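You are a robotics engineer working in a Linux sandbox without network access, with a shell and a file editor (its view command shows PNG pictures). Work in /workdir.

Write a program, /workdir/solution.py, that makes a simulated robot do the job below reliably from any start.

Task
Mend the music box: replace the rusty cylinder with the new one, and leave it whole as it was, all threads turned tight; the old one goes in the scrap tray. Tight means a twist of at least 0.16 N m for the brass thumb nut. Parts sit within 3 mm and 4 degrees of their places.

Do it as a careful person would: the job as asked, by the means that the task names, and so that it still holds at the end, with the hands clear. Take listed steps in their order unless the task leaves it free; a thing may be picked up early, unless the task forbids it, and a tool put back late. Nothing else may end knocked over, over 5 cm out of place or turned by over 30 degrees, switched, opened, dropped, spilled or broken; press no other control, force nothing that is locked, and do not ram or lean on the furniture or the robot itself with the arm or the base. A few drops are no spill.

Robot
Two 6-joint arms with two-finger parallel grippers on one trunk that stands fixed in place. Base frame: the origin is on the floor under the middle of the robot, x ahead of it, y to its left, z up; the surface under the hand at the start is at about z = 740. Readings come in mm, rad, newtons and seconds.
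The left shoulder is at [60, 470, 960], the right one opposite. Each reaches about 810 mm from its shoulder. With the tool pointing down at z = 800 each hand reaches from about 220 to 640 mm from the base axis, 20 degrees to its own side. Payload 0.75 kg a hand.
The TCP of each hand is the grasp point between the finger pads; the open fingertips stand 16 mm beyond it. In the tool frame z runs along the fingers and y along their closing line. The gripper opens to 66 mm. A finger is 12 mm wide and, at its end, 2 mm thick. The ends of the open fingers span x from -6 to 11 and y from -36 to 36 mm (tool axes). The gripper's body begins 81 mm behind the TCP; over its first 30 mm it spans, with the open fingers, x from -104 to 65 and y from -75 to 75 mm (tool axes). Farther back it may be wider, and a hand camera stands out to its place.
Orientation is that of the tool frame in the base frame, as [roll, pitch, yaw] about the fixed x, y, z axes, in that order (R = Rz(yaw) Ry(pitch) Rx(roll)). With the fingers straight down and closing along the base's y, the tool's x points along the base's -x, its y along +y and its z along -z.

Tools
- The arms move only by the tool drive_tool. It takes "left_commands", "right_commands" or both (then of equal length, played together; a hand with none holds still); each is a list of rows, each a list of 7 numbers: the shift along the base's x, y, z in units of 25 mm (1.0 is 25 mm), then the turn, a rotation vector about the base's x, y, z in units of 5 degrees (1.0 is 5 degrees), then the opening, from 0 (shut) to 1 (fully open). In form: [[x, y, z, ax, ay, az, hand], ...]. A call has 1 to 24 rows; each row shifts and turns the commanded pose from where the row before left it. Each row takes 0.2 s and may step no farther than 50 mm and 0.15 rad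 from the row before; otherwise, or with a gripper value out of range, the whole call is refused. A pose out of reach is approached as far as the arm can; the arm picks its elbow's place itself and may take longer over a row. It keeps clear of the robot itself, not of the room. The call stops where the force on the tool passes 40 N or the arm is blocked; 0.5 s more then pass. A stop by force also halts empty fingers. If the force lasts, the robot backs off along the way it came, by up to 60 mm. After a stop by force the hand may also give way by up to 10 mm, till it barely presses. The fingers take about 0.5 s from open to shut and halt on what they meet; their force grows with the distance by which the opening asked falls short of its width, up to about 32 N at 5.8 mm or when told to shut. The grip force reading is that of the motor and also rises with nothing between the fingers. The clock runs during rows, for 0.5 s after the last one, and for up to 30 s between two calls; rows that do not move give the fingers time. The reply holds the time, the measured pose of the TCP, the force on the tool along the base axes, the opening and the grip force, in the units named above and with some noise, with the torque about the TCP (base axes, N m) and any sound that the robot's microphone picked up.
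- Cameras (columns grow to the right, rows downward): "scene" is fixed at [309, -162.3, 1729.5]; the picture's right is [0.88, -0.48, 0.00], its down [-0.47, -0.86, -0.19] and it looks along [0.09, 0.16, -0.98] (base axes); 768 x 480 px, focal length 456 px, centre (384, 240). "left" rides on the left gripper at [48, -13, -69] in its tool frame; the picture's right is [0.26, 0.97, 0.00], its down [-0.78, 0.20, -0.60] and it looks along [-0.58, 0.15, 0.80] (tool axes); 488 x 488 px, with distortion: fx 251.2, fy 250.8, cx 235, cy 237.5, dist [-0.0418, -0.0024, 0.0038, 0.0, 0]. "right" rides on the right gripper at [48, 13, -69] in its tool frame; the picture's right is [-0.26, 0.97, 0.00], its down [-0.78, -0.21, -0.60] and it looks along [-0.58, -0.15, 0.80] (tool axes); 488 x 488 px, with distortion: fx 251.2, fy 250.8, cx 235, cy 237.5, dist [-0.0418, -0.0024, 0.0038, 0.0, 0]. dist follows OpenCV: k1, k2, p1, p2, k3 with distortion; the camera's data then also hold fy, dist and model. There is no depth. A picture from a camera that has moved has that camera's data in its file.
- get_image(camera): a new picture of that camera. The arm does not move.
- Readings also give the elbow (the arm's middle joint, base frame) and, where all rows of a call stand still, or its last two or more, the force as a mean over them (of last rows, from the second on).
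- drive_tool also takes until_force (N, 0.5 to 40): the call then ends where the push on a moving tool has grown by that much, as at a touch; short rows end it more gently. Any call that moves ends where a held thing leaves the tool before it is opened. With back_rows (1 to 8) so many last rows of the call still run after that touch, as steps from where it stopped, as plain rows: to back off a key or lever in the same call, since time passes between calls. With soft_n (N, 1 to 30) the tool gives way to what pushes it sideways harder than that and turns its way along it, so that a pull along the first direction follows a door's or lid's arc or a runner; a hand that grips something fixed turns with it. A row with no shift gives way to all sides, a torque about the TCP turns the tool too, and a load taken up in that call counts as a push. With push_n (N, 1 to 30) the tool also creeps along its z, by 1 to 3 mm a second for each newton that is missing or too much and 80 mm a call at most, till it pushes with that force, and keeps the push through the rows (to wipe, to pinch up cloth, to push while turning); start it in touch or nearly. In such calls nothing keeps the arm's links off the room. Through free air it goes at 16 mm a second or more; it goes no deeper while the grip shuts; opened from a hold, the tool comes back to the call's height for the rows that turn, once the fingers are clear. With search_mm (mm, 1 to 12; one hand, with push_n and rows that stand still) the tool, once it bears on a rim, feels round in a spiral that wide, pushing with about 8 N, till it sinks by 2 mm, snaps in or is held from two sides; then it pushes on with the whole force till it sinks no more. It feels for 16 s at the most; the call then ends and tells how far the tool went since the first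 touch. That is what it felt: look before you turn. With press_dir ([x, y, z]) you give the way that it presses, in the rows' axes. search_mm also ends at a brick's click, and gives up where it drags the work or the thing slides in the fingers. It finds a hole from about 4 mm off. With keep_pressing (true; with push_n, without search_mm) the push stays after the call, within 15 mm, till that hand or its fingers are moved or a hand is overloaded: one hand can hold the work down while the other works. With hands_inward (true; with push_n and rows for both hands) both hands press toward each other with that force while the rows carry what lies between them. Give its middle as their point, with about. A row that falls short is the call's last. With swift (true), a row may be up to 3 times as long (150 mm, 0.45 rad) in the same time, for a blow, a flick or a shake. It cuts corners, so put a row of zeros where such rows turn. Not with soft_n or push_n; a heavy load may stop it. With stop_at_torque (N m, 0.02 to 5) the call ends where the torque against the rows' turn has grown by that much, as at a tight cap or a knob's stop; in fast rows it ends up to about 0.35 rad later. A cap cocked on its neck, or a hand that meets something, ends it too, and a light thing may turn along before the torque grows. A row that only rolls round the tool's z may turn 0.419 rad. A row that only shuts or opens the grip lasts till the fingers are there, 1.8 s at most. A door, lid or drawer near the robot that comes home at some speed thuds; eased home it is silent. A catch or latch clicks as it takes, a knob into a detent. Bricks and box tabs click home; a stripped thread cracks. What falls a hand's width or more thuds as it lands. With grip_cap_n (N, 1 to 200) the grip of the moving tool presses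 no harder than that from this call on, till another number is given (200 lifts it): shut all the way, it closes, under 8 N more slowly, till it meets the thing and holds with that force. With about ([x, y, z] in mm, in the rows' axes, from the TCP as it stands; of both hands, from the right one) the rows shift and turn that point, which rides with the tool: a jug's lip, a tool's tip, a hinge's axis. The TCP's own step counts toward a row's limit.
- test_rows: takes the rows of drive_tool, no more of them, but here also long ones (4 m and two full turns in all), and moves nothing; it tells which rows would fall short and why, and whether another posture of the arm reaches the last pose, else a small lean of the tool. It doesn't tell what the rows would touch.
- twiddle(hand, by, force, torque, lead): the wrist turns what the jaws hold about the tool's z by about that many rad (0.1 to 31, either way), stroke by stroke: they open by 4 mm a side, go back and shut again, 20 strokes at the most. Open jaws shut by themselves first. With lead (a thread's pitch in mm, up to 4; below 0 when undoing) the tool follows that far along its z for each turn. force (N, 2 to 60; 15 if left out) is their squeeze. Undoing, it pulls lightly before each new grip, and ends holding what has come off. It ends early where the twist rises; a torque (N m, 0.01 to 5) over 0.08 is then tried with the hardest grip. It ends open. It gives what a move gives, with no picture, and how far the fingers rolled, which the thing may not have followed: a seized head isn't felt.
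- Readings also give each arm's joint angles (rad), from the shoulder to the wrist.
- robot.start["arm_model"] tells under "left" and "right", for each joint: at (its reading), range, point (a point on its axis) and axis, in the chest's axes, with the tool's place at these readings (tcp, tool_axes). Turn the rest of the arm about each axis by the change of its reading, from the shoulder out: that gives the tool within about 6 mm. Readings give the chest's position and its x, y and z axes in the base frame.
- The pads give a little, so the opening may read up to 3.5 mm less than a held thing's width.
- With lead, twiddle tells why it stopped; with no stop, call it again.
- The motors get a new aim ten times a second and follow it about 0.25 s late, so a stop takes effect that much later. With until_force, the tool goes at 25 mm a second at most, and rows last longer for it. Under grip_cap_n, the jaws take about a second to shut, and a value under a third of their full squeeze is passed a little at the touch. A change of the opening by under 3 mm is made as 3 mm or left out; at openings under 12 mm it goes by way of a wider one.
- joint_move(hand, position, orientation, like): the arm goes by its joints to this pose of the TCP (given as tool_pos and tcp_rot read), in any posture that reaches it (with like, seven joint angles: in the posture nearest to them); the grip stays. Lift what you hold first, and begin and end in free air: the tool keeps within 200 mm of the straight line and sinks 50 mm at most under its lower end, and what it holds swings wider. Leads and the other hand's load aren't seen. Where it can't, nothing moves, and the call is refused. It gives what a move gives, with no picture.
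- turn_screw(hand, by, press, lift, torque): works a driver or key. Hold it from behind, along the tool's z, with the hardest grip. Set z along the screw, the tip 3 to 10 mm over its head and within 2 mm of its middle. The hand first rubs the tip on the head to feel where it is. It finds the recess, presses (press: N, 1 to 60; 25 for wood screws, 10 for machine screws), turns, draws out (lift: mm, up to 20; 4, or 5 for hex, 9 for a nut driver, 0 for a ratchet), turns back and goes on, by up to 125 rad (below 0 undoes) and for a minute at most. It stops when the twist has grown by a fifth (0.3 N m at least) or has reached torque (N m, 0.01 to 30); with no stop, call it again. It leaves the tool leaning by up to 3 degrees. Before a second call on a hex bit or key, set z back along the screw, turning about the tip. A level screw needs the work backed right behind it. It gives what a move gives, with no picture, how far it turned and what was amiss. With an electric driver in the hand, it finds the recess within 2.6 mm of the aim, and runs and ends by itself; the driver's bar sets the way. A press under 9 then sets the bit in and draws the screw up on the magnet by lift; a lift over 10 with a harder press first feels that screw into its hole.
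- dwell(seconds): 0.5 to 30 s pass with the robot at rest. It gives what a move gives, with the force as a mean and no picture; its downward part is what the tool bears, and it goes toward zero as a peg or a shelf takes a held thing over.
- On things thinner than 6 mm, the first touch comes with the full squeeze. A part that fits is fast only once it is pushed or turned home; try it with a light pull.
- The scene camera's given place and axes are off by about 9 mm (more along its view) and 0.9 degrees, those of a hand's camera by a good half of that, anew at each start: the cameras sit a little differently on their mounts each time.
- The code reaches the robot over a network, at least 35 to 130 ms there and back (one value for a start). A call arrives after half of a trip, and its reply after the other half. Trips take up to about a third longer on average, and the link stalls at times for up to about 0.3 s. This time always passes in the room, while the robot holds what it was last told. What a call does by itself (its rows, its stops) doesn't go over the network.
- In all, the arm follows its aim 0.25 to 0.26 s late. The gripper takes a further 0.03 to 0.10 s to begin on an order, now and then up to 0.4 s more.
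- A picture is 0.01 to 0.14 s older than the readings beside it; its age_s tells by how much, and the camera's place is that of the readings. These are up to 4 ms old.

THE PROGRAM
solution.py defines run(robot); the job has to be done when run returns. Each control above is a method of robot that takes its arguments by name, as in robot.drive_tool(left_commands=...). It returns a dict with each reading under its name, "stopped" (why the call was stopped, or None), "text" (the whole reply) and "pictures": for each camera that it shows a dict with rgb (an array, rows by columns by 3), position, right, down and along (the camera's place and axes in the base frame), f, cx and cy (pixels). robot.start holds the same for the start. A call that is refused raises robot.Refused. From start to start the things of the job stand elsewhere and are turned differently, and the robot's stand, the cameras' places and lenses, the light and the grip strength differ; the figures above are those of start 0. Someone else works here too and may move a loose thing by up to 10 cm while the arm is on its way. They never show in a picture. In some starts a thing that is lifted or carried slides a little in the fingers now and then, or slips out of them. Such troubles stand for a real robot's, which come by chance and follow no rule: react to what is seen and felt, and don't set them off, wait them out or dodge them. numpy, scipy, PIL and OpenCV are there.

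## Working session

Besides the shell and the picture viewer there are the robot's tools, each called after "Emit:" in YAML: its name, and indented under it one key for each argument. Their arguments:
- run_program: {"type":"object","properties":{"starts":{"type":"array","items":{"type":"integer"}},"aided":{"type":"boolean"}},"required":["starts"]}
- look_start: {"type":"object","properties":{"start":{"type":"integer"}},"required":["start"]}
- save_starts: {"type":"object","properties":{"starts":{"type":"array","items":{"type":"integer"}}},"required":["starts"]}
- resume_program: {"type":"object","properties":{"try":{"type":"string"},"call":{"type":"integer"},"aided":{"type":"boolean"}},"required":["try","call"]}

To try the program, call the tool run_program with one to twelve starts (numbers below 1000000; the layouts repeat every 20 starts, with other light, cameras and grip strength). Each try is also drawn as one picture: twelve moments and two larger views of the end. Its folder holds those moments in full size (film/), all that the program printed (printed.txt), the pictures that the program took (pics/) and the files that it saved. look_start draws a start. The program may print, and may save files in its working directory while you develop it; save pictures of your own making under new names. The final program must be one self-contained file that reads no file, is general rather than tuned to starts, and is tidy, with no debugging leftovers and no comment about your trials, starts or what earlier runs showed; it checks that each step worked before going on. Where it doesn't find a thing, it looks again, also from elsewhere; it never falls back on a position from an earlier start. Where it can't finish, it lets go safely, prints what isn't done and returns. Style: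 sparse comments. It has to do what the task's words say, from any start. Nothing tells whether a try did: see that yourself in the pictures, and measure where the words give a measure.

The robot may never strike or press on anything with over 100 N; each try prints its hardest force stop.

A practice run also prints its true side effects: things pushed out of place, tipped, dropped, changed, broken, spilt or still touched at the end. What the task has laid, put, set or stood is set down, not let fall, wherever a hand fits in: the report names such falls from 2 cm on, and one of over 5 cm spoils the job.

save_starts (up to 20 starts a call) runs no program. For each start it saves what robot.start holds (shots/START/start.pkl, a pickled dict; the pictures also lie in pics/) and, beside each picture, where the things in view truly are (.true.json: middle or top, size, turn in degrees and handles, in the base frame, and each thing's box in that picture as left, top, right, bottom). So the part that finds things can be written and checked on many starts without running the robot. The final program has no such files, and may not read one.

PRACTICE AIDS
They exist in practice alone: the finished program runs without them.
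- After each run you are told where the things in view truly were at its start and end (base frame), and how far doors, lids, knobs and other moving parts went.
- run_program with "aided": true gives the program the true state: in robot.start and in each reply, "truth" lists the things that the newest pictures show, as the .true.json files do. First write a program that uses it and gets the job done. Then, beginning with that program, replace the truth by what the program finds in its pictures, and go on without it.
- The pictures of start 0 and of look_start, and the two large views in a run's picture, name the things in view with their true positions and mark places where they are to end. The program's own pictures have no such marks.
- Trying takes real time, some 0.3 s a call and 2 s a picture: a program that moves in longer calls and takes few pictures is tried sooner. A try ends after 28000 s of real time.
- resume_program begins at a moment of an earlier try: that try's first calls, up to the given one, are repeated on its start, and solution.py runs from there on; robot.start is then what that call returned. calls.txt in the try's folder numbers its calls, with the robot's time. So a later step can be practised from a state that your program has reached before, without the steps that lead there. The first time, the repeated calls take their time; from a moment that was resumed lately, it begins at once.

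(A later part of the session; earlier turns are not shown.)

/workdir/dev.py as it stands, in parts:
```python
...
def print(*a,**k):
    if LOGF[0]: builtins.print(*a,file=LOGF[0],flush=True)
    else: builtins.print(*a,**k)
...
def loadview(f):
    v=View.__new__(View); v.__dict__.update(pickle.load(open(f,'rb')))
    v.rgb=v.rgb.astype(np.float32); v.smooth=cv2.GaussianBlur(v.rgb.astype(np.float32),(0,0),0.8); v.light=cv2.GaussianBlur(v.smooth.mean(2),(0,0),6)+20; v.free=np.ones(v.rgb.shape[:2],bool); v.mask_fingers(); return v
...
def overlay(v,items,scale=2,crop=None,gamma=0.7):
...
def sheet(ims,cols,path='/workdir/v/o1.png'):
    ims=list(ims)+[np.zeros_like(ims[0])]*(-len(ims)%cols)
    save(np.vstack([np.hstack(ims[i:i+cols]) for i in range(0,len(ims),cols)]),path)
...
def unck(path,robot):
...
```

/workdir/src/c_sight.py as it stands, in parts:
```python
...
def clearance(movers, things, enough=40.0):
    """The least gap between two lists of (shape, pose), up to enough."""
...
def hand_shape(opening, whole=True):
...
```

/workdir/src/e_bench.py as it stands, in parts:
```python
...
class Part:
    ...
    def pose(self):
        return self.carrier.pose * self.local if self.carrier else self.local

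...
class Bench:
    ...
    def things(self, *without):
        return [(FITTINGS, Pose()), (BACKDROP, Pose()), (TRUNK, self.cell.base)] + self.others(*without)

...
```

```bash
cd /workdir && grep -v "s5.0\|File \|^    \|Traceback\|look v" runs/071_start459/log.txt | cut -c1-150 | head -90; grep -c . runs/071_start459/log.txt; grep "stopped\|^! " runs/071_start459/log.txt | grep -v examine| cut -c1-200
```

```text
resume 070_start459 mishap2
 > pick l bridge 
 > reach_for l bridge  
 > travel l [-67.4 163.9 836.5]
  c416 t558 l n13 p  -66.8  162.5  835.0 tilt 0.3 q5 -2.25 op 66.0 F  -1.4   1.7   0.5 Tz  0.02 
   fit v62 bridge   s4.0 share 0.61 n 293 d  -0.1  -0.1   0.0 |   0.0   0.0  -0.0
  c418 t560 l n5 p  -68.6  165.2  802.6 tilt 0.4 q5 -2.25 op 57.9 F   0.5  -0.5   1.2 Tz -0.02 
   fit v63 bridge   s2.0 share 0.64 n 231 d   0.0  -0.1   0.0 |   0.0   0.0   0.0
  c420 t562 l n6 p  -68.1  164.4  789.7 tilt 0.1 q5 -2.25 op 57.9 F  -0.1   0.3   1.7 Tz  0.00 
 > creep l [-67.4 163.8 776.5]    
  c421 t563 l n1 p  -68.3  164.7  786.7 tilt 0.3 q5 -2.25 op 57.9 F   0.1   0.4   1.6 Tz  0.02 
  c422 t564 l n1 p  -68.8  165.3  783.2 tilt 0.4 q5 -2.25 op 57.9 F  -0.5   0.8   0.5 Tz  0.02 
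  c423 t565 l n1 p  -68.9  165.5  780.3 tilt 0.6 q5 -2.25 op 57.9 F  -0.8   1.2   1.2 Tz -0.02 
  c424 t566 l n1 p  -68.0  164.7  778.8 tilt 0.7 q5 -2.25 op 57.9 F  -2.5   2.6   1.2 Tz  0.01 
  c425 t566 l n1 p  -66.6  163.2  778.8 tilt 0.1 q5 -2.25 op 57.9 F  -1.0   1.0   1.7 Tz -0.02 
  c426 t567 l n1 p  -66.3  163.0  777.7 tilt 0.1 q5 -2.25 op 57.9 F  -0.8   1.2   1.4 Tz -0.02 
  c427 t568 l n1 p  -65.6  161.9  777.4 tilt 0.6 q5 -2.27 op 57.9 F  -0.4   0.6   0.9 Tz -0.04 
  c428 t569 l n1 p  -67.1  163.3  775.3 tilt 0.6 q5 -2.26 op 57.9 F   0.5   0.0   0.6 Tz -0.01 
 < creep left -1.2
  c429 t570 l n1 p  -67.1  163.4  775.2 tilt 0.6 q5 -2.27 op 46.5 F   0.1   0.8   4.9 Tz -0.03 
   fit v64 bridge   s2.0 share 0.54 n 166 d  -0.2   0.0   0.7 |   0.0   0.4  -0.0
 > lift l 
  c431 t573 l n8 p  -64.8  160.4  793.1 tilt 1.0 q5 -2.26 op 0.0 F   2.0  -1.3  -1.9 Tz -0.02 stopped in row 8 (left hand): the held thing left the to
dev.Failed: the bridge has slipped from the fingers

! mishap in bridge Failed('the bridge has slipped from the fingers') call 431
== checkpoint mishap3 call 431 t 573.0
Starting the step over: the bridge has slipped from the fingers
  c432 t574 l n1 p  -64.9  160.6  793.1 tilt 1.0 q5 -2.26 op 30.0 F  -0.6   0.3  -0.6 Tz  0.00 
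  c433 t576 l n5 p  -64.7  162.0  826.0 tilt 0.8 q5 -2.26 op 30.0 F  -0.6  -0.6  -2.2 Tz  0.01 
  c434 t577 l n2 p  -63.5  162.1  852.4 tilt 0.9 q5 -2.25 op 66.0 F   0.5   0.9  -1.6 Tz -0.04 
 > find l bridge  
 > travel l [-37.5 224.2 949.2]
  c435 t582 l n24 p  -38.7  222.8  947.6 tilt 10.8 q5 -0.04 op 66.0 F   0.7  -1.6  -1.1 Tz -0.02 
  c436 t583 l n1 p  -38.5  223.0  947.9 tilt 10.8 q5 -0.02 op 66.0 F   0.3  -1.3  -1.8 Tz -0.02 
 > travel l [-33.6 222.8 861. ]
  c438 t589 l n5 p  -35.1  224.6  860.6 tilt 11.7 q5 -0.02 op 66.0 F   0.5  -0.4   1.7 Tz -0.04 
 > travel l [-88.  235.9 861.5]
  c440 t594 l n12 p  -88.6  233.4  862.3 tilt 16.0 q5  1.54 op 66.0 F   1.4  -2.2  -1.0 Tz  0.04 
 > travel l [-42.4 252.  861.5]
  c442 t602 l n24 p  -45.9  250.0  863.0 tilt 11.6 q5 -1.11 op 66.0 F  -0.9   0.4   1.2 Tz -0.03 
  c443 t604 l n5 p  -38.1  250.5  865.3 tilt 15.9 q5 -1.52 op 66.0 F  -0.9   0.0   0.6 Tz -0.02 
   fit v68 bridge   s6.0 share 0.62 n 1045 d  -0.1   0.0   0.2 |  -0.1  -0.3  -0.0
   fit v68 bridge   s3.0 share 0.62 n 1045 d  -0.0  -0.0   0.0 |   0.0  -0.0   0.0
! examine bridge n1045 0.62 t180 [-61.22 232.16 757.65]
! found bridge [-61.22 232.16 757.65] tilt 180
 > pick l bridge 
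 > reach_for l bridge  
 > travel l [-66.7 161.8 836.5]
  c445 t612 l n13 p  -65.1  161.0  838.0 tilt 0.3 q5 -2.29 op 66.0 F   0.0   1.7   0.7 Tz  0.01 
   fit v69 bridge   s4.0 share 0.60 n 297 d  -0.1  -0.2   0.0 |   0.0  -0.0  -0.0
  c447 t614 l n5 p  -68.8  163.2  800.8 tilt 0.2 q5 -2.26 op 57.9 F  -0.1   0.0   0.9 Tz  0.01 
   fit v70 bridge   s2.0 share 0.61 n 229 d  -0.0  -0.2   0.0 |   0.0   0.0   0.0
  c449 t616 l n5 p  -63.4  158.4  792.4 tilt 0.6 q5 -2.28 op 57.9 F  -1.5   1.4   1.6 Tz  0.01 
 > creep l [-66.8 161.6 776.5]    
  c450 t617 l n1 p  -63.4  158.6  790.7 tilt 0.9 q5 -2.28 op 57.9 F   0.9  -0.9   1.9 Tz  0.02 
  c451 t618 l n1 p  -64.8  161.8  788.2 tilt 0.6 q5 -2.27 op 57.9 F   1.4  -0.9   0.9 Tz -0.01 
  c452 t618 l n1 p  -65.8  161.7  786.8 tilt 0.4 q5 -2.26 op 57.9 F   0.4  -0.4   1.2 Tz  0.01 
  c453 t619 l n1 p  -65.9  161.4  784.3 tilt 0.4 q5 -2.27 op 57.9 F   0.1  -0.1   1.2 Tz  0.02 
  c454 t620 l n1 p  -66.8  161.4  782.4 tilt 0.4 q5 -2.27 op 57.9 F   0.8  -0.2   1.7 Tz  0.03 
  c455 t621 l n1 p  -67.0  161.4  779.9 tilt 0.4 q5 -2.27 op 57.9 F   0.9  -0.4   1.8 Tz -0.01 
  c456 t622 l n1 p  -66.8  161.2  778.3 tilt 0.4 q5 -2.27 op 57.9 F   0.3  -1.0   1.2 Tz  0.01 
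  c457 t622 l n1 p  -67.0  161.2  776.8 tilt 0.4 q5 -2.27 op 57.9 F   1.1  -0.4   1.5 Tz  0.02 
 < creep left 0.3
  c458 t624 l n1 p  -67.0  161.4  776.7 tilt 0.4 q5 -2.27 op 46.5 F   1.0   0.2   4.8 Tz  0.00 
   fit v71 bridge   s2.0 share 0.57 n 155 d  -0.2   0.0   0.2 |   0.0   0.0  -0.0
 > lift l 
  c460 t626 l n8 p  -68.4  163.0  789.4 tilt 0.3 q5 -2.27 op 46.5 F   0.0   0.0  -4.7 Tz  0.02 
  c461 t627 l n2 p  -67.6  162.3  801.5 tilt 0.4 q5 -2.27 op 46.5 F   0.2   0.0  -4.0 Tz  0.01 
 > put l bridge [-102.5  188.1  777.4]
 > travel l [-101.4  258.6  810. ]
  c462 t636 l n8 p  -66.8  162.2  917.9 tilt 0.4 q5 -2.27 op 46.5 F   0.8  -0.7  -3.6 Tz  0.01 
  c463 t641 l n24 p  -92.3  226.4  921.9 tilt 26.4 q5  0.36 op 46.5 F   1.6  -2.9  -3.0 Tz  0.05 
  c464 t644 l n13 p -104.7  259.2  921.7 tilt 35.3 q5  1.61 op 46.5 F   1.8  -3.1  -2.0 Tz  0.08 
  c465 t647 l n8 p -101.1  258.4  808.7 tilt 35.6 q5  2.25 op 46.5 F   0.9  -0.6   0.4 Tz  0.06 
   fit v72 bridge   s2.0 share 0.54 n 185 d   0.0   0.0  -0.4 |   0.1   3.6   0.0
  c467 t649 l n6 p -102.7  259.0  794.9 tilt 35.6 q5  2.37 op 46.5 F  -0.4  -0.4   1.2 Tz  0.06 
 > creep l [-101.8  258.6  786.2]
  c468 t650 l n1 p -102.9  258.5  792.8 tilt 35.6 q5  2.39 op 46.5 F   0.0   0.1  -1.1 Tz  0.07 
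  c469 t650 l n1 p -103.0  258.7  790.0 tilt 35.6 q5  2.41 op 46.5 F  -0.2   0.4  -0.6 Tz  0.05 
  c470 t651 l n1 p -103.0  259.0  788.2 tilt 35.6 q5  2.42 op 46.5 F  -0.1   0.6  -0.3 Tz  0.06 
  c471 t652 l n1 p -102.4  259.9  786.8 tilt 35.6 q5  2.43 op 46.5 F  -1.5   0.3   0.3 Tz  0.09 
  c472 t653 l n1 p -102.2  260.0  785.5 tilt 35.6 q5  2.44 op 46.5 F  -0.3   1.6   0.5 Tz  0.04 
  c473 t654 l n1 p -102.1  259.9  784.4 tilt 35.6 q5  2.44 op 46.5 F  -0.3   0.8  -0.5 Tz  0.05 
  c474 t655 l n1 p -101.7  259.2  783.8 tilt 35.6 q5  2.46 op 46.5 F  -0.8   0.7  -0.7 Tz  0.08 
  c475 t656 l n1 p -102.3  260.6  781.3 tilt 35.5 q5  2.46 op 46.5 F  -0.9   1.6  -0.1 Tz  0.04 
 < creep left -4.9
  c476 t657 l n1 p -102.2  260.4  781.2 tilt 35.5 q5  2.47 op 51.6 F   0.3   0.0   0.9 Tz  0.03 
  c477 t659 l n8 p -120.5  258.9  793.0 tilt 36.0 q5  2.48 op 51.6 F   1.3  -2.1  -2.4 Tz -0.09 
 > let_go l bridge
1768
  c431 t573 l n8 p  -64.8  160.4  793.1 tilt 1.0 q5 -2.26 op 0.0 F   2.0  -1.3  -1.9 Tz -0.02 stopped in row 8 (left hand): the held thing left the tool; the commanded pose is now the measured one
! mishap in bridge Failed('the bridge has slipped from the fingers') call 431
! found bridge [-61.22 232.16 757.65] tilt 180
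! found bridge [-104.98  190.4   755.  ] tilt 108
! found bridge [-157.95   81.79  755.  ] tilt 108
! found bridge [-73.95 147.16 755.  ] tilt 108
! found bridge [-158.45  128.33  755.  ] tilt 108
! found bridge [-61.4  108.37 755.  ] tilt 108
! found bridge [-152.69   42.87  755.  ] tilt 108
! mishap in bridge Failed('the fallen bridge does not stand up') call 730
! found bridge [-88.   137.81 755.  ] tilt 108
! found bridge [-48.92  92.08 755.  ] tilt 108
! found bridge [-49.01  87.99 755.  ] tilt 108
  c884 t1357 l n7 p  -81.3  404.4  803.4 tilt 45.7 q5  1.47 op 8.4 F  -2.1   0.1   6.0 Tz  0.36 stopped in row 7 (left hand): the force on the tool passed its limit at 40 N (the readings are from afte
    raise Failed(f'the {arm.name} hand was stopped on its way')
dev.Failed: the left hand was stopped on its way
! mishap in bridge Failed('the left hand was stopped on its way') call 884
Starting the step over: the left hand was stopped on its way
  c887 t1368 l n6 p  -85.1  402.9  802.9 tilt 45.8 q5  1.45 op 8.4 F  -2.2   0.8   5.9 Tz  0.32 stopped in row 6 (left hand): the force on the tool passed its limit at 40 N (the readings are from afte
Starting the step over: the left hand was stopped on its way
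  c892 t1381 l n7 p  -77.1  403.0  805.0 tilt 46.3 q5  1.48 op 8.4 F  -4.6  -1.1  16.0 Tz  0.72 stopped in row 3 (left hand): the force on the tool passed its limit at 66 N (the readings are from afte
! found bridge [-58.24 113.27 755.  ] tilt 108
  c944 t1479 l n24 p -111.8  132.6  829.4 tilt 15.0 q5  0.33 op 0.0 F   0.2   1.0   0.1 Tz  0.03 stopped in row 12 (left hand): the held thing left the tool; the commanded pose is now the measured one
! mishap in bridge Failed('the bridge has slipped from the fingers') call 944
```

View /workdir/runs/071_start459/film.png

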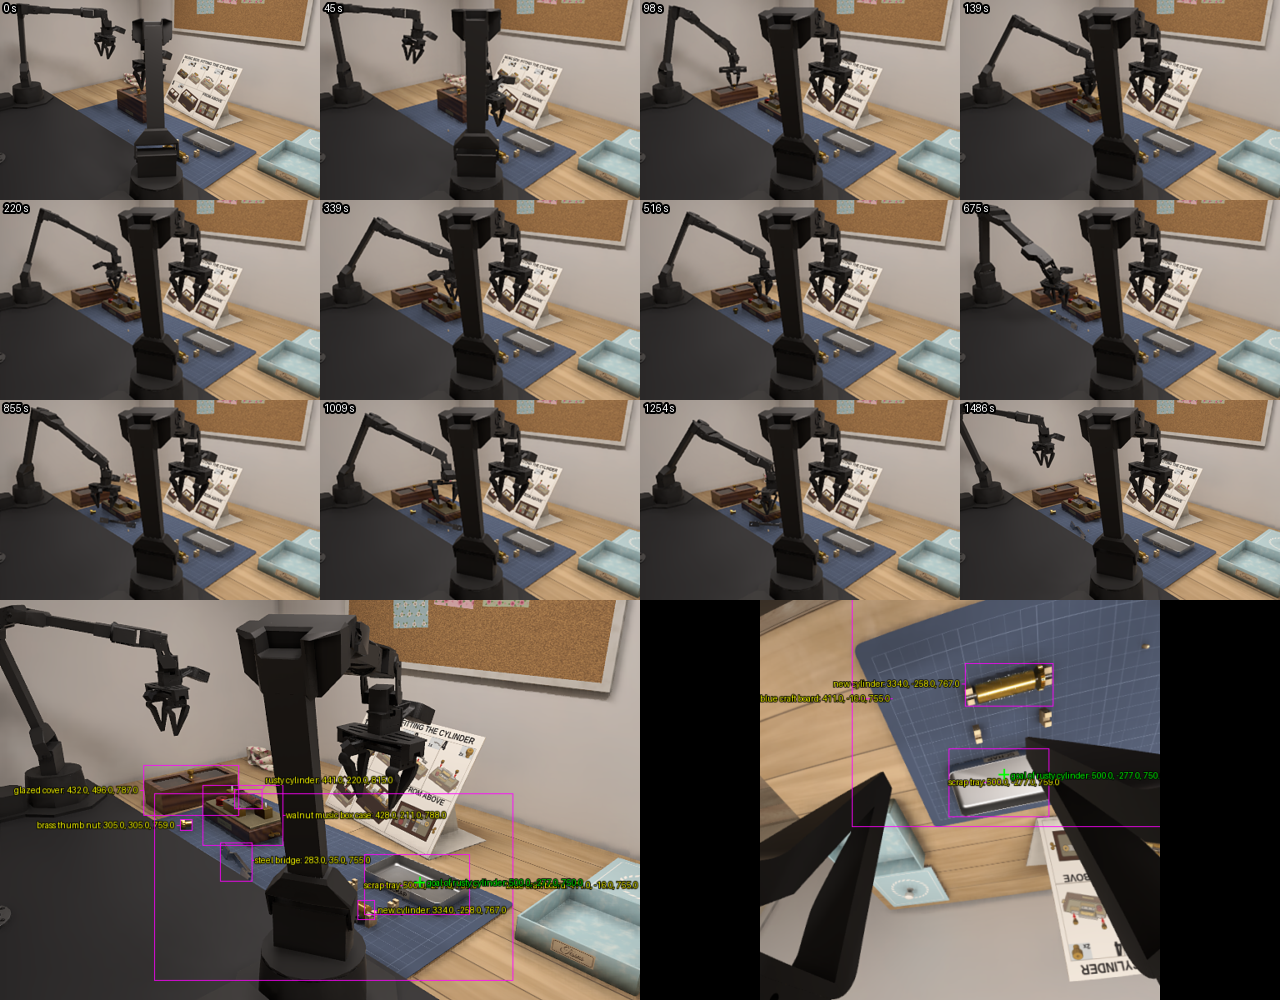

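```bash
cd /workdir && grep -v "s5.0\|File \|^    \|Traceback\|look v" runs/071_start459/log.txt | awk '/> put l|< creep|! found|> let_go|fit v.* bridge +s(2|8).0/ {print} /^  c[0-9]+/ {if ($0 ~ /n1 /) {last=$0} else {if (last) print last; last=""; if ($0 !~ /op 66/) print}}' | cut -c1-125 | sed -n 18,140p
```

```text
  c460 t626 l n8 p  -68.4  163.0  789.4 tilt 0.3 q5 -2.27 op 46.5 F   0.0   0.0  -4.7 Tz  0.02 
  c461 t627 l n2 p  -67.6  162.3  801.5 tilt 0.4 q5 -2.27 op 46.5 F   0.2   0.0  -4.0 Tz  0.01 
 > put l bridge [-102.5  188.1  777.4]
  c462 t636 l n8 p  -66.8  162.2  917.9 tilt 0.4 q5 -2.27 op 46.5 F   0.8  -0.7  -3.6 Tz  0.01 
  c463 t641 l n24 p  -92.3  226.4  921.9 tilt 26.4 q5  0.36 op 46.5 F   1.6  -2.9  -3.0 Tz  0.05 
  c464 t644 l n13 p -104.7  259.2  921.7 tilt 35.3 q5  1.61 op 46.5 F   1.8  -3.1  -2.0 Tz  0.08 
  c465 t647 l n8 p -101.1  258.4  808.7 tilt 35.6 q5  2.25 op 46.5 F   0.9  -0.6   0.4 Tz  0.06 
   fit v72 bridge   s2.0 share 0.54 n 185 d   0.0   0.0  -0.4 |   0.1   3.6   0.0
  c467 t649 l n6 p -102.7  259.0  794.9 tilt 35.6 q5  2.37 op 46.5 F  -0.4  -0.4   1.2 Tz  0.06 
 < creep left -4.9
  c476 t657 l n1 p -102.2  260.4  781.2 tilt 35.5 q5  2.47 op 51.6 F   0.3   0.0   0.9 Tz  0.03 
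  c477 t659 l n8 p -120.5  258.9  793.0 tilt 36.0 q5  2.48 op 51.6 F   1.3  -2.1  -2.4 Tz -0.09 
 > let_go l bridge
  c478 t660 l n1 p -120.6  259.6  793.1 tilt 36.0 q5  2.47 op 54.6 F   1.3  -1.3  -2.8 Tz -0.06 
  c479 t662 l n5 p -140.5  260.2  821.4 tilt 36.1 q5  2.31 op 54.6 F   1.7  -2.5  -1.5 Tz -0.08 
  c480 t662 l n2 p -155.5  260.2  841.1 tilt 35.8 q5  2.21 op 65.7 F   0.6  -2.1  -2.1 Tz -0.10 
  c482 t670 l n24 p  -81.1  182.8  856.9 tilt 12.0 q5  0.14 op 65.7 F  -2.2   2.6   0.2 Tz  0.02 
  c483 t671 l n3 p  -77.4  176.4  857.5 tilt 11.1 q5 -0.01 op 65.7 F  -2.5   2.3   0.4 Tz -0.01 
  c485 t675 l n12 p -133.6  198.4  860.0 tilt 15.8 q5  1.54 op 65.7 F   1.9  -2.8  -1.2 Tz  0.01 
  c487 t682 l n24 p  -86.1  207.1  861.2 tilt 11.7 q5 -1.11 op 65.7 F  -1.5   1.8   1.3 Tz -0.06 
  c488 t684 l n5 p  -77.7  205.2  862.5 tilt 16.1 q5 -1.53 op 65.7 F   0.2  -0.6   1.4 Tz -0.08 
! found bridge [-104.98  190.4   755.  ] tilt 108
  c490 t692 l n24 p  -85.6  192.2  838.3 tilt 7.3 q5  1.31 op 65.7 F  -2.1   1.5   0.9 Tz  0.02 
  c491 t695 l n10 p  -89.1  187.9  829.4 tilt 5.4 q5  2.36 op 65.7 F  -0.2   1.7   0.2 Tz -0.01 
  c493 t697 l n6 p  -95.5  192.3  790.9 tilt 5.4 q5  2.35 op 26.7 F   0.0   0.8   1.3 Tz -0.04 
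   fit v78 bridge   s2.0 share 0.59 n 404 d  -0.1  -0.4   0.0 |   0.0  -0.0  -0.0
  c495 t699 l n5 p  -96.0  190.9  779.3 tilt 5.4 q5  2.36 op 26.7 F  -0.5   0.8   1.9 Tz -0.02 
 < creep left 0.3
   fit v79 bridge   s2.0 share 0.40 n 314 d  -0.3   0.5  -3.5 |   0.7  -0.0  -0.1
   fit v79 bridge   s8.0 share 0.40 n 314 d  -0.3   0.5  -3.5 |   0.7  -0.0  -0.1
  c504 t706 l n1 p  -96.1  189.4  766.7 tilt 5.1 q5  2.35 op 9.6 F   1.0  -1.2   8.4 Tz -0.08 
  c506 t709 l n8 p  -93.9  187.4  781.7 tilt 4.9 q5  2.36 op 8.4 F   0.3  -0.2  -4.7 Tz  0.04 
 > put l bridge [-139.1   79.3  754.7]
  c507 t710 l n1 p  -97.8  191.7  790.3 tilt 5.3 q5  2.36 op 8.4 F   2.0  -1.4  -3.8 Tz  0.01 
  c508 t718 l n7 p  -94.6  191.2  878.9 tilt 5.3 q5  2.39 op 8.4 F   0.1  -1.1  -4.5 Tz  0.00 
  c509 t723 l n24 p -132.9  104.4  876.9 tilt 33.3 q5 -0.09 op 8.4 F  -2.5   3.4  -1.6 Tz  0.06 
  c510 t725 l n8 p -142.0   80.4  876.5 tilt 41.0 q5 -0.78 op 8.4 F  -3.4   3.8  -1.1 Tz  0.04 
  c511 t727 l n6 p -144.3   83.2  804.4 tilt 41.6 q5 -0.86 op 8.4 F  -0.1   0.9  -0.2 Tz -0.02 
   fit v80 bridge   s2.0 share 0.51 n 276 d   2.8  -0.3   3.2 |   0.3  -0.0  -0.3
  c513 t729 l n7 p -144.3   78.0  787.5 tilt 41.1 q5 -0.86 op 8.4 F  -3.0   3.1  -0.5 Tz -0.04 
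 < creep left -0.2
  c525 t739 l n1 p -145.2   81.9  776.7 tilt 41.1 q5 -0.87 op 12.6 F  -3.8   4.1   2.2 Tz  0.03 
  c526 t742 l n8 p -124.8   80.2  787.0 tilt 40.9 q5 -0.86 op 12.6 F  -3.9   4.3   1.2 Tz  0.05 
 > let_go l bridge
  c527 t742 l n1 p -123.8   81.2  786.7 tilt 41.0 q5 -0.86 op 16.5 F  -3.3   3.5   0.7 Tz  0.04 
  c528 t744 l n5 p  -99.9   78.8  813.2 tilt 40.9 q5 -0.83 op 16.5 F  -3.9   4.7   2.1 Tz  0.02 
  c529 t745 l n1 p  -82.7   78.5  831.5 tilt 41.0 q5 -0.80 op 66.0 F  -4.3   4.7   0.6 Tz  0.05 
! found bridge [-157.95   81.79  755.  ] tilt 108
  c540 t772 l n5 p -152.2  153.8  793.7 tilt 5.1 q5 -2.00 op 57.9 F   0.4   0.0   1.6 Tz  0.03 
   fit v86 bridge   s2.0 share 0.44 n 311 d  -0.1   0.2   0.0 |   0.0  -0.0   0.0
  c542 t774 l n6 p -149.8  149.0  781.4 tilt 5.3 q5 -2.00 op 57.9 F  -0.7   2.1   0.9 Tz  0.00 
 < creep left -0.2
   fit v87 bridge   s2.0 share 0.53 n 186 d  -0.3   0.0   0.5 |  -0.1  -0.8   0.0
  c552 t783 l n1 p -149.8  152.0  767.1 tilt 5.6 q5 -1.98 op 46.5 F  -1.3  -0.2   6.5 Tz  0.01 
  c554 t785 l n8 p -149.5  151.8  782.2 tilt 5.9 q5 -1.99 op 46.5 F   1.1  -1.2  -4.2 Tz -0.04 
 > put l bridge [-94.  136.  756.2]
  c555 t786 l n1 p -150.8  153.7  790.5 tilt 5.4 q5 -2.00 op 46.5 F  -0.5  -0.4  -4.1 Tz -0.02 
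  c556 t794 l n2 p -149.7  153.7  827.6 tilt 5.4 q5 -2.01 op 46.5 F   0.2   0.0  -3.4 Tz -0.04 
  c557 t800 l n24 p  -95.0  100.9  827.2 tilt 27.1 q5  0.62 op 46.5 F  -0.9   2.8  -1.5 Tz  0.00 
  c558 t803 l n14 p  -64.8   72.2  825.7 tilt 40.9 q5  2.05 op 46.5 F   0.0   2.4  -1.1 Tz  0.06 
  c559 t804 l n2 p  -63.4   75.6  791.3 tilt 41.3 q5  2.10 op 46.5 F   0.0   0.2  -0.7 Tz  0.10 
   fit v88 bridge   s2.0 share 0.67 n 186 d   0.2   0.1  -0.1 |  -0.2   0.3   0.0
  c561 t806 l n6 p  -62.6   69.1  777.9 tilt 41.2 q5  2.12 op 46.5 F  -0.9   3.3  -0.1 Tz  0.12 
 < creep left -0.0
  c571 t814 l n1 p  -62.7   73.5  766.8 tilt 41.9 q5  2.14 op 51.6 F  -0.2  -1.1   1.4 Tz  0.08 
  c572 t817 l n8 p  -78.6   65.2  773.6 tilt 42.1 q5  2.14 op 51.6 F   0.0   0.4  -2.4 Tz -0.07 
 > let_go l bridge
  c573 t817 l n1 p  -78.5   63.2  776.5 tilt 42.2 q5  2.14 op 54.6 F   0.2  -0.3  -2.0 Tz -0.08 
  c574 t819 l n5 p  -99.6   52.8  802.3 tilt 42.1 q5  2.11 op 54.6 F  -0.2  -0.5  -1.8 Tz -0.06 
  c575 t820 l n2 p -116.2   44.9  821.1 tilt 42.2 q5  2.10 op 65.7 F   0.2   0.1  -2.4 Tz -0.07 
  c577 t822 l n2 p -113.3   45.1  859.3 tilt 42.1 q5  2.05 op 65.7 F   1.0  -1.1  -1.0 Tz -0.06 
  c578 t828 l n22 p  -51.7  134.2  858.4 tilt 11.9 q5 -0.01 op 65.7 F   2.3  -2.6  -1.4 Tz -0.01 
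  c580 t833 l n12 p -100.7  154.2  862.7 tilt 16.6 q5  1.49 op 65.7 F   1.8  -3.4  -1.3 Tz  0.03 
  c582 t842 l n24 p  -54.5  162.2  861.7 tilt 12.6 q5 -1.16 op 65.7 F  -0.1   0.3   0.6 Tz -0.08 
  c583 t843 l n4 p  -49.4  161.7  862.2 tilt 16.0 q5 -1.46 op 65.7 F  -0.7   1.1   1.0 Tz -0.04 
! found bridge [-73.95 147.16 755.  ] tilt 108
  c585 t855 l n24 p -103.6  209.1  829.2 tilt 5.2 q5  1.22 op 65.7 F   2.2  -2.0  -1.6 Tz  0.05 
  c587 t857 l n6 p -106.6  210.4  792.1 tilt 5.5 q5  1.21 op 57.6 F   0.1  -0.4   1.0 Tz -0.03 
   fit v94 bridge   s2.0 share 0.52 n 207 d   0.2  -0.1   0.0 |   0.0  -0.0   0.0
  c589 t860 l n6 p -107.5  210.2  778.3 tilt 5.5 q5  1.20 op 57.6 F   0.3  -0.9   1.4 Tz -0.05 
 < creep left 0.9
   fit v95 bridge   s2.0 share 0.50 n 124 d  -0.7  -0.4   2.0 |   0.4  -0.9  -0.0
  c595 t865 l n1 p -108.6  208.7  768.0 tilt 5.5 q5  1.21 op 46.5 F  -2.2   2.0   1.1 Tz  0.03 
  c597 t868 l n8 p -106.6  207.8  784.9 tilt 5.1 q5  1.23 op 46.5 F   0.6  -0.3  -5.0 Tz  0.01 
 > put l bridge [-137.2  126.9  756.2]
  c598 t868 l n1 p -109.9  210.9  790.9 tilt 5.5 q5  1.23 op 46.5 F   2.5  -1.9  -3.5 Tz  0.02 
  c599 t876 l n2 p -108.8  209.1  832.0 tilt 5.6 q5  1.25 op 46.5 F   0.2  -1.0  -3.1 Tz  0.04 
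  c600 t882 l n24 p -132.9  108.5  827.9 tilt 28.6 q5 -1.18 op 46.5 F  -2.9   3.0  -2.0 Tz -0.01 
  c601 t885 l n13 p -145.1   57.1  825.0 tilt 40.9 q5 -2.37 op 46.5 F  -3.0   5.7  -1.3 Tz  0.02 
  c602 t886 l n2 p -142.1   55.6  796.6 tilt 40.7 q5 -2.39 op 46.5 F  -0.3  -0.1  -0.5 Tz -0.03 
   fit v96 bridge   s2.0 share 0.70 n 125 d   0.6  -0.1   0.1 |   0.1   0.9  -0.0
  c604 t888 l n8 p -145.5   56.9  774.9 tilt 41.6 q5 -2.39 op 46.5 F  -3.2   4.0   0.2 Tz  0.05 
 < creep left 0.2
  c613 t896 l n1 p -144.7   55.8  765.9 tilt 41.3 q5 -2.39 op 51.6 F   1.7  -2.1   1.0 Tz -0.05 
  c614 t898 l n8 p -125.3   53.8  775.6 tilt 41.3 q5 -2.36 op 51.6 F  -2.8   4.9   0.5 Tz  0.05 
 > let_go l bridge
  c615 t900 l n1 p -124.7   53.8  774.5 tilt 41.4 q5 -2.36 op 54.6 F  -3.9   4.7   1.2 Tz  0.05 
  c616 t902 l n5 p -106.6   57.8  801.5 tilt 41.6 q5 -2.34 op 54.6 F  -2.6   3.0  -0.8 Tz  0.05 
  c617 t903 l n1 p  -92.4   63.1  821.8 tilt 41.4 q5 -2.32 op 65.7 F   0.4  -0.6  -2.1 Tz  0.05 
  c619 t910 l n24 p -138.5  108.5  857.0 tilt 12.1 q5 -0.08 op 65.7 F   2.6  -4.0  -0.4 Tz -0.01 
  c620 t911 l n2 p -139.5  110.4  858.1 tilt 11.8 q5 -0.02 op 65.7 F   2.5  -4.4  -1.3 Tz  0.02 
  c622 t915 l n12 p -182.6  139.8  862.8 tilt 16.2 q5  1.51 op 65.7 F   0.9  -3.4  -0.7 Tz  0.01 
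  c624 t922 l n24 p -136.8  139.7  861.1 tilt 11.9 q5 -1.09 op 65.7 F  -1.9   2.0  -0.2 Tz -0.02 
  c625 t924 l n5 p -129.5  137.2  861.2 tilt 16.2 q5 -1.50 op 65.7 F  -0.4  -0.3   1.4 Tz -0.06 
! found bridge [-158.45  128.33  755.  ] tilt 108
  c627 t931 l n11 p -151.1  196.9  830.9 tilt 5.0 q5 -2.16 op 65.7 F   1.4  -2.9  -1.0 Tz  0.02 
  c629 t933 l n6 p -147.8  199.3  791.7 tilt 5.2 q5 -2.13 op 57.6 F  -0.1   0.4   1.1 Tz  0.04 
   fit v102 bridge   s2.0 share 0.45 n 305 d   0.0   0.2   0.0 |  -0.0   0.0  -0.0
  c631 t935 l n5 p -144.3  195.4  782.5 tilt 5.7 q5 -2.12 op 57.6 F  -0.4   1.5   1.0 Tz  0.03 
 < creep left 0.5
   fit v103 bridge   s2.0 share 0.54 n 191 d  -0.3   0.0   0.1 |  -0.2  -1.4   0.0
  c640 t943 l n1 p -145.3  198.9  767.7 tilt 5.5 q5 -2.12 op 46.5 F  -1.1   2.3   3.7 Tz -0.08 
  c642 t946 l n8 p -146.0  199.0  782.2 tilt 5.8 q5 -2.13 op 46.5 F   0.0  -0.9  -4.5 Tz -0.04 
 > put l bridge [-82.3 100.7 756.3]
  c643 t946 l n1 p -144.9  200.6  791.5 tilt 4.7 q5 -2.17 op 46.5 F   0.4   0.0  -5.2 Tz -0.02 
  c644 t954 l n2 p -144.2  200.5  817.5 tilt 4.9 q5 -2.17 op 46.5 F  -0.4   0.4  -4.7 Tz -0.03 
  c645 t959 l n24 p  -93.8  100.0  812.9 tilt 24.7 q5  0.38 op 46.5 F  -1.4   4.5  -1.1 Tz -0.01 
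  c646 t963 l n16 p  -63.1   35.3  812.1 tilt 40.8 q5  1.97 op 46.5 F  -0.7   4.7  -0.1 Tz -0.05 
  c647 t964 l n2 p  -56.1   35.7  792.8 tilt 41.1 q5  1.98 op 46.5 F  -1.9   3.7  -0.7 Tz  0.08 
   fit v104 bridge   s2.0 share 0.66 n 198 d   0.2   0.1  -0.6 |  -1.8   4.4   0.0
  c649 t966 l n7 p  -59.1   32.5  778.3 tilt 46.2 q5  2.06 op 46.5 F  -0.4   2.3  -0.9 Tz  0.00 
 < creep left -0.2
  c659 t975 l n1 p  -59.3   34.0  768.2 tilt 46.5 q5  2.08 op 51.6 F  -0.8  -0.2   0.4 Tz  0.01 
```

```bash
cd /workdir && grep -n "" runs/071_start459/log.txt | awk -F: '/  c87[0-9] /{f=1} /  c899 /{f=0} f' | grep -v "File \|:    \|Traceback" | cut -d: -f2- | cut -c1-230 | head -70; ls runs/071_start459/film runs/071_start459/ck*; grep -B22 "c944 " runs/071_start459/log.txt | cut -c1-120 | grep -v look | tail -12
```

```text
  c870 t1328 l n1 p  -38.2   89.6  775.7 tilt 12.1 q5 -0.17 op 17.4 F   0.3  -0.1   0.8 Tz -0.05 
  c871 t1328 l n1 p  -38.3   88.9  774.9 tilt 12.0 q5 -0.17 op 17.4 F   0.0  -0.8   1.0 Tz  0.01 
  c872 t1329 l n1 p  -38.5   89.2  772.0 tilt 12.0 q5 -0.18 op 17.4 F   0.1  -1.1   1.2 Tz  0.00 
  c873 t1330 l n1 p  -39.4   90.1  769.2 tilt 12.0 q5 -0.17 op 17.4 F   0.1  -0.9   0.5 Tz -0.04 
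  c874 t1331 l n1 p  -39.3   89.9  768.7 tilt 12.0 q5 -0.17 op 17.4 F   0.8  -0.3   1.6 Tz -0.01 
  c875 t1332 l n1 p  -39.7   89.9  767.8 tilt 12.1 q5 -0.17 op 17.4 F  -0.1  -0.3   1.3 Tz -0.02 
  c876 t1333 l n1 p  -39.7   89.5  766.0 tilt 12.0 q5 -0.18 op 17.4 F   0.6  -0.8   1.8 Tz -0.03 
 < creep left -0.2
  c877 t1334 l n1 p  -39.8   89.5  766.0 tilt 12.0 q5 -0.17 op 9.9 F  -1.8   1.1   8.1 Tz  0.07 
  look v144 grid 2730 0.84 [ 0.23  0.21 -0.03 -0.07  0.09  0.01]
   fit v144 bridge   s2.0 share 0.43 n 185 d  -0.2   0.9   2.8 |  -8.9  -5.0   1.0
   fit v144 bridge   s8.0 share 0.44 n 185 d  -0.3   1.1   2.9 |  -9.5  -5.4   1.0
 > lift l 
  c879 t1336 l n8 p  -39.1   89.2  776.8 tilt 12.2 q5 -0.16 op 8.4 F   0.1  -1.2  -4.4 Tz  0.00 
  c880 t1337 l n2 p  -40.6   92.1  790.4 tilt 12.4 q5 -0.17 op 8.4 F   3.4  -5.0  -3.7 Tz  0.02 
 > put l bridge [-74.2 410.9 754.7]
 > travel l [-80.1 402.5 799.8]
  c881 t1346 l n7 p  -39.0   90.2  885.9 tilt 12.0 q5 -0.15 op 8.4 F   1.5  -1.5  -4.1 Tz  0.00 
  c882 t1352 l n24 p  -73.5  320.8  890.3 tilt 42.9 q5  1.39 op 8.4 F   3.0  -0.4  -3.2 Tz -0.09 
  c883 t1354 l n10 p  -81.0  401.8  893.1 tilt 45.1 q5  2.19 op 8.4 F   2.1   0.2  -1.6 Tz -0.06 
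  c884 t1357 l n7 p  -81.3  404.4  803.4 tilt 45.7 q5  1.47 op 8.4 F  -2.1   0.1   6.0 Tz  0.36 stopped in row 7 (left hand): the force on the tool passed its limit at 40 N (the readings are from after the stop); the commanded pos
dev.Failed: the left hand was stopped on its way

! mishap in bridge Failed('the left hand was stopped on its way') call 884
== checkpoint mishap5 call 884 t 1356.7
Starting the step over: the left hand was stopped on its way
 > put l bridge [-74.1 410.9 754.7]
 > travel l [-80.1 402.6 799.8]
  c885 t1365 l n6 p  -81.1  407.3  864.9 tilt 45.7 q5  1.96 op 8.4 F   0.9   1.3  -3.8 Tz -0.01 
  c886 t1366 l n1 p  -80.9  400.3  861.9 tilt 45.4 q5  1.93 op 8.4 F  -1.3  -0.3  -1.0 Tz -0.04 
  c887 t1368 l n6 p  -85.1  402.9  802.9 tilt 45.8 q5  1.45 op 8.4 F  -2.2   0.8   5.9 Tz  0.32 stopped in row 6 (left hand): the force on the tool passed its limit at 40 N (the readings are from after the stop); the commanded pos
Starting the step over: the left hand was stopped on its way
 > put l bridge [-73.9 410.9 754.7]
 > travel l [-80.1 402.7 799.8]
  c888 t1377 l n6 p  -85.7  405.4  866.3 tilt 45.5 q5  1.97 op 8.4 F   0.6   1.1  -3.8 Tz  0.00 
  c889 t1378 l n1 p  -82.3  400.5  861.4 tilt 45.5 q5  1.94 op 8.4 F  -2.4  -0.1  -1.1 Tz -0.07 
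  c890 t1380 l n6 p  -81.4  402.8  803.9 tilt 46.2 q5  1.43 op 8.4 F -10.9   0.4  25.5 Tz  0.99 
  look v145 grid 1011 0.77 [ 0.34  0.28  0.32 -0.11  0.3  -0.02]
   fit v145 bridge   s2.0 share 0.42 n 165 d  -2.1   2.3   2.6 |  -0.0  -0.5   0.5
   fit v145 bridge   s8.0 share 0.53 n 158 d  -0.3  -3.1  -3.5 |  -0.2  -6.9   6.1
  c892 t1381 l n7 p  -77.1  403.0  805.0 tilt 46.3 q5  1.48 op 8.4 F  -4.6  -1.1  16.0 Tz  0.72 stopped in row 3 (left hand): the force on the tool passed its limit at 66 N (the readings are from after the stop); the commanded pos
 > creep l [-77.5 406.3 778.9]
  c893 t1382 l n1 p  -82.8  402.7  803.7 tilt 44.2 q5  1.66 op 8.4 F  -7.3  -3.0  14.1 Tz  0.71 
  c894 t1383 l n1 p  -85.2  403.4  804.4 tilt 43.4 q5  1.70 op 8.4 F  -0.2   0.4  -4.8 Tz  0.00 
 < creep left 24.8
 > lift l 
  c895 t1385 l n8 p  -87.7  403.8  819.6 tilt 43.1 q5  1.80 op 8.4 F   2.2   0.7  -4.4 Tz  0.00 
  c896 t1386 l n1 p  -82.2  404.1  830.6 tilt 43.5 q5  1.88 op 8.4 F  -0.6  -0.6  -4.3 Tz  0.08 
Starting the step over: something is in the way of the bridge
 > put l bridge [-79.7 100.1 754.7]
 > travel l [-73.9  99.9 803.9]
  c897 t1394 l n5 p  -83.7  404.4  879.3 tilt 43.6 q5  2.20 op 8.4 F  -0.2  -0.6  -4.6 Tz  0.07 
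  c898 t1400 l n24 p  -75.3  195.0  871.5 tilt 20.9 q5  1.04 op 8.4 F  -3.5   3.4  -1.7 Tz  0.02 
runs/071_start459/ck_fail.pkl
runs/071_start459/ck_mishap3.pkl
runs/071_start459/ck_mishap4.pkl
runs/071_start459/ck_mishap5.pkl
runs/071_start459/ck_mishap6.pkl

runs/071_start459/film:
00_0s.png
01_45s.png
02_98s.png
03_139s.png
04_220s.png
05_339s.png
06_516s.png
07_675s.png
08_855s.png
09_1009s.png
10_1254s.png
11_1486s.png
  c937 t1462 l n1 p -102.6  169.7  769.4 tilt 5.3 q5  1.42 op 57.9 F  -0.7   0.4   0.7 Tz -0.06 
  c938 t1463 l n1 p -103.5  169.8  767.8 tilt 5.4 q5  1.43 op 57.9 F   0.0   2.1   1.0 Tz -0.02 
 < creep left 0.4
  c939 t1464 l n1 p -104.1  169.1  767.3 tilt 5.4 q5  1.42 op 46.5 F  -1.8   2.1   4.5 Tz -0.02 
   fit v153 bridge   s2.0 share 0.56 n 113 d   0.0   0.0   1.5 |   0.6  -0.8  -0.0
 > lift l 
  c941 t1466 l n8 p -103.5  167.9  781.7 tilt 5.4 q5  1.43 op 46.5 F   0.7   0.6  -4.8 Tz  0.04 
  c942 t1467 l n1 p -105.0  170.4  790.9 tilt 5.2 q5  1.45 op 46.5 F   2.1  -2.9  -4.4 Tz  0.02 
 > put l bridge [-137.1  116.6  756.2]
 > travel l [-131.    46.4  790.7]
  c943 t1476 l n2 p -103.7  168.1  828.0 tilt 5.0 q5  1.47 op 46.5 F   0.4  -0.2  -4.0 Tz  0.07 
  c944 t1479 l n24 p -111.8  132.6  829.4 tilt 15.0 q5  0.33 op 0.0 F   0.2   1.0   0.1 Tz  0.03 stopped in row 12 (left
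```

```bash
cd /workdir && cat > t54.py <<'E'
from dev import *
class R: start={}; Refused=Exception
j=unck('071_start459/ck_mishap5.pkl',R)
arm=j.arm; t=arm.pose
print('tool',t.p,'\n',t.R,'q',arm.q,'limits',arm.limits.T)
print('cover',j.cover.pose.p,np.degrees(j.cover.pose.yaw),'bridge',j.bridge.pose.p,np.degrees(j.bridge.pose.yaw),'base',j.cell.base.p,'foot',arm.foot)
hand=[(hand_shape(8),t)]
for sh,po in j.things(j.bridge): print(po.p,clearance(hand,[(sh,po)],100),clearance([(BRIDGE,j.bridge.pose)],[(sh,po)],100))
print('wrist',t((0,0,-200)),'elbow',j.cell.base(j.cell.reading['left_elbow']),j.cell.reading['left_torque'],j.cell.reading['left_force'])
print(t(list(itertools.product((-104,65),(-75,75),(-81,-180)))))
E
python3 t54.py; python3 - <<'E'
import cv2
a=cv2.imread('/workdir/runs/071_start459/film/10_1254s.png'); print(a.shape)
import sys; sys.path.insert(0,'/workdir')
from dev import *
v=loadview('/workdir/runs/071_start459/views/145.pkl'); sheet([overlay(v,[],scale=1.6)],1)
E
```

```text
tool [-81.26 404.45 803.38] 
 [[ 0.93  0.02  0.37]
 [ 0.26 -0.75 -0.61]
 [ 0.27  0.66 -0.7 ]] q [-0.18  0.25  2.7   1.84  0.74  1.47] limits [[-3.05 -1.82  0.03 -3.05 -1.83 -3.05]
 [ 3.05  1.22  3.11  3.05  2.2   3.05]]
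cover [ 21.54 523.67 740.  ] -2.622985788569413 bridge [-75.39 412.64 783.25] -179.58350696978997 base [-403.49   28.91    0.  ] foot [-340.95  499.13]
[0. 0. 0.] 100 100
[0. 0. 0.] 100 100
[-403.49   28.91    0.  ] -3.760211247914242 48.515056552640885
[ 21.51 247.42 746.  ] 38.28824915188062 21.57621730467159
[ 21.54 523.67 740.  ] -11.732729192994391 34.96607570395835
[118.09 405.13 746.  ] 100 24.348442056783377
[-86.17 332.44 746.  ] 15.104205566977905 16.115035891729157
[ 33.47 246.52 814.3 ] 95.88596983975566 77.542529013297
[ -79.8  -229.75  767.  ] 100 100
[  84.1  -250.32  746.  ] 100 100
wrist [-155.36  526.91  943.07] elbow [-214.49  522.91 1236.1 ] [1.06, 0.23, 0.36] [-2.1, 0.1, 6.0]
[[-209.    483.45  782.34]
 [-245.68  544.07  851.48]
 [-206.72  371.27  881.89]
 [-243.39  431.89  951.04]
 [ -52.05  526.81  827.58]
 [ -88.73  587.42  896.73]
 [ -49.76  414.63  927.14]
 [ -86.44  475.25  996.28]]
(400, 640, 3)
```

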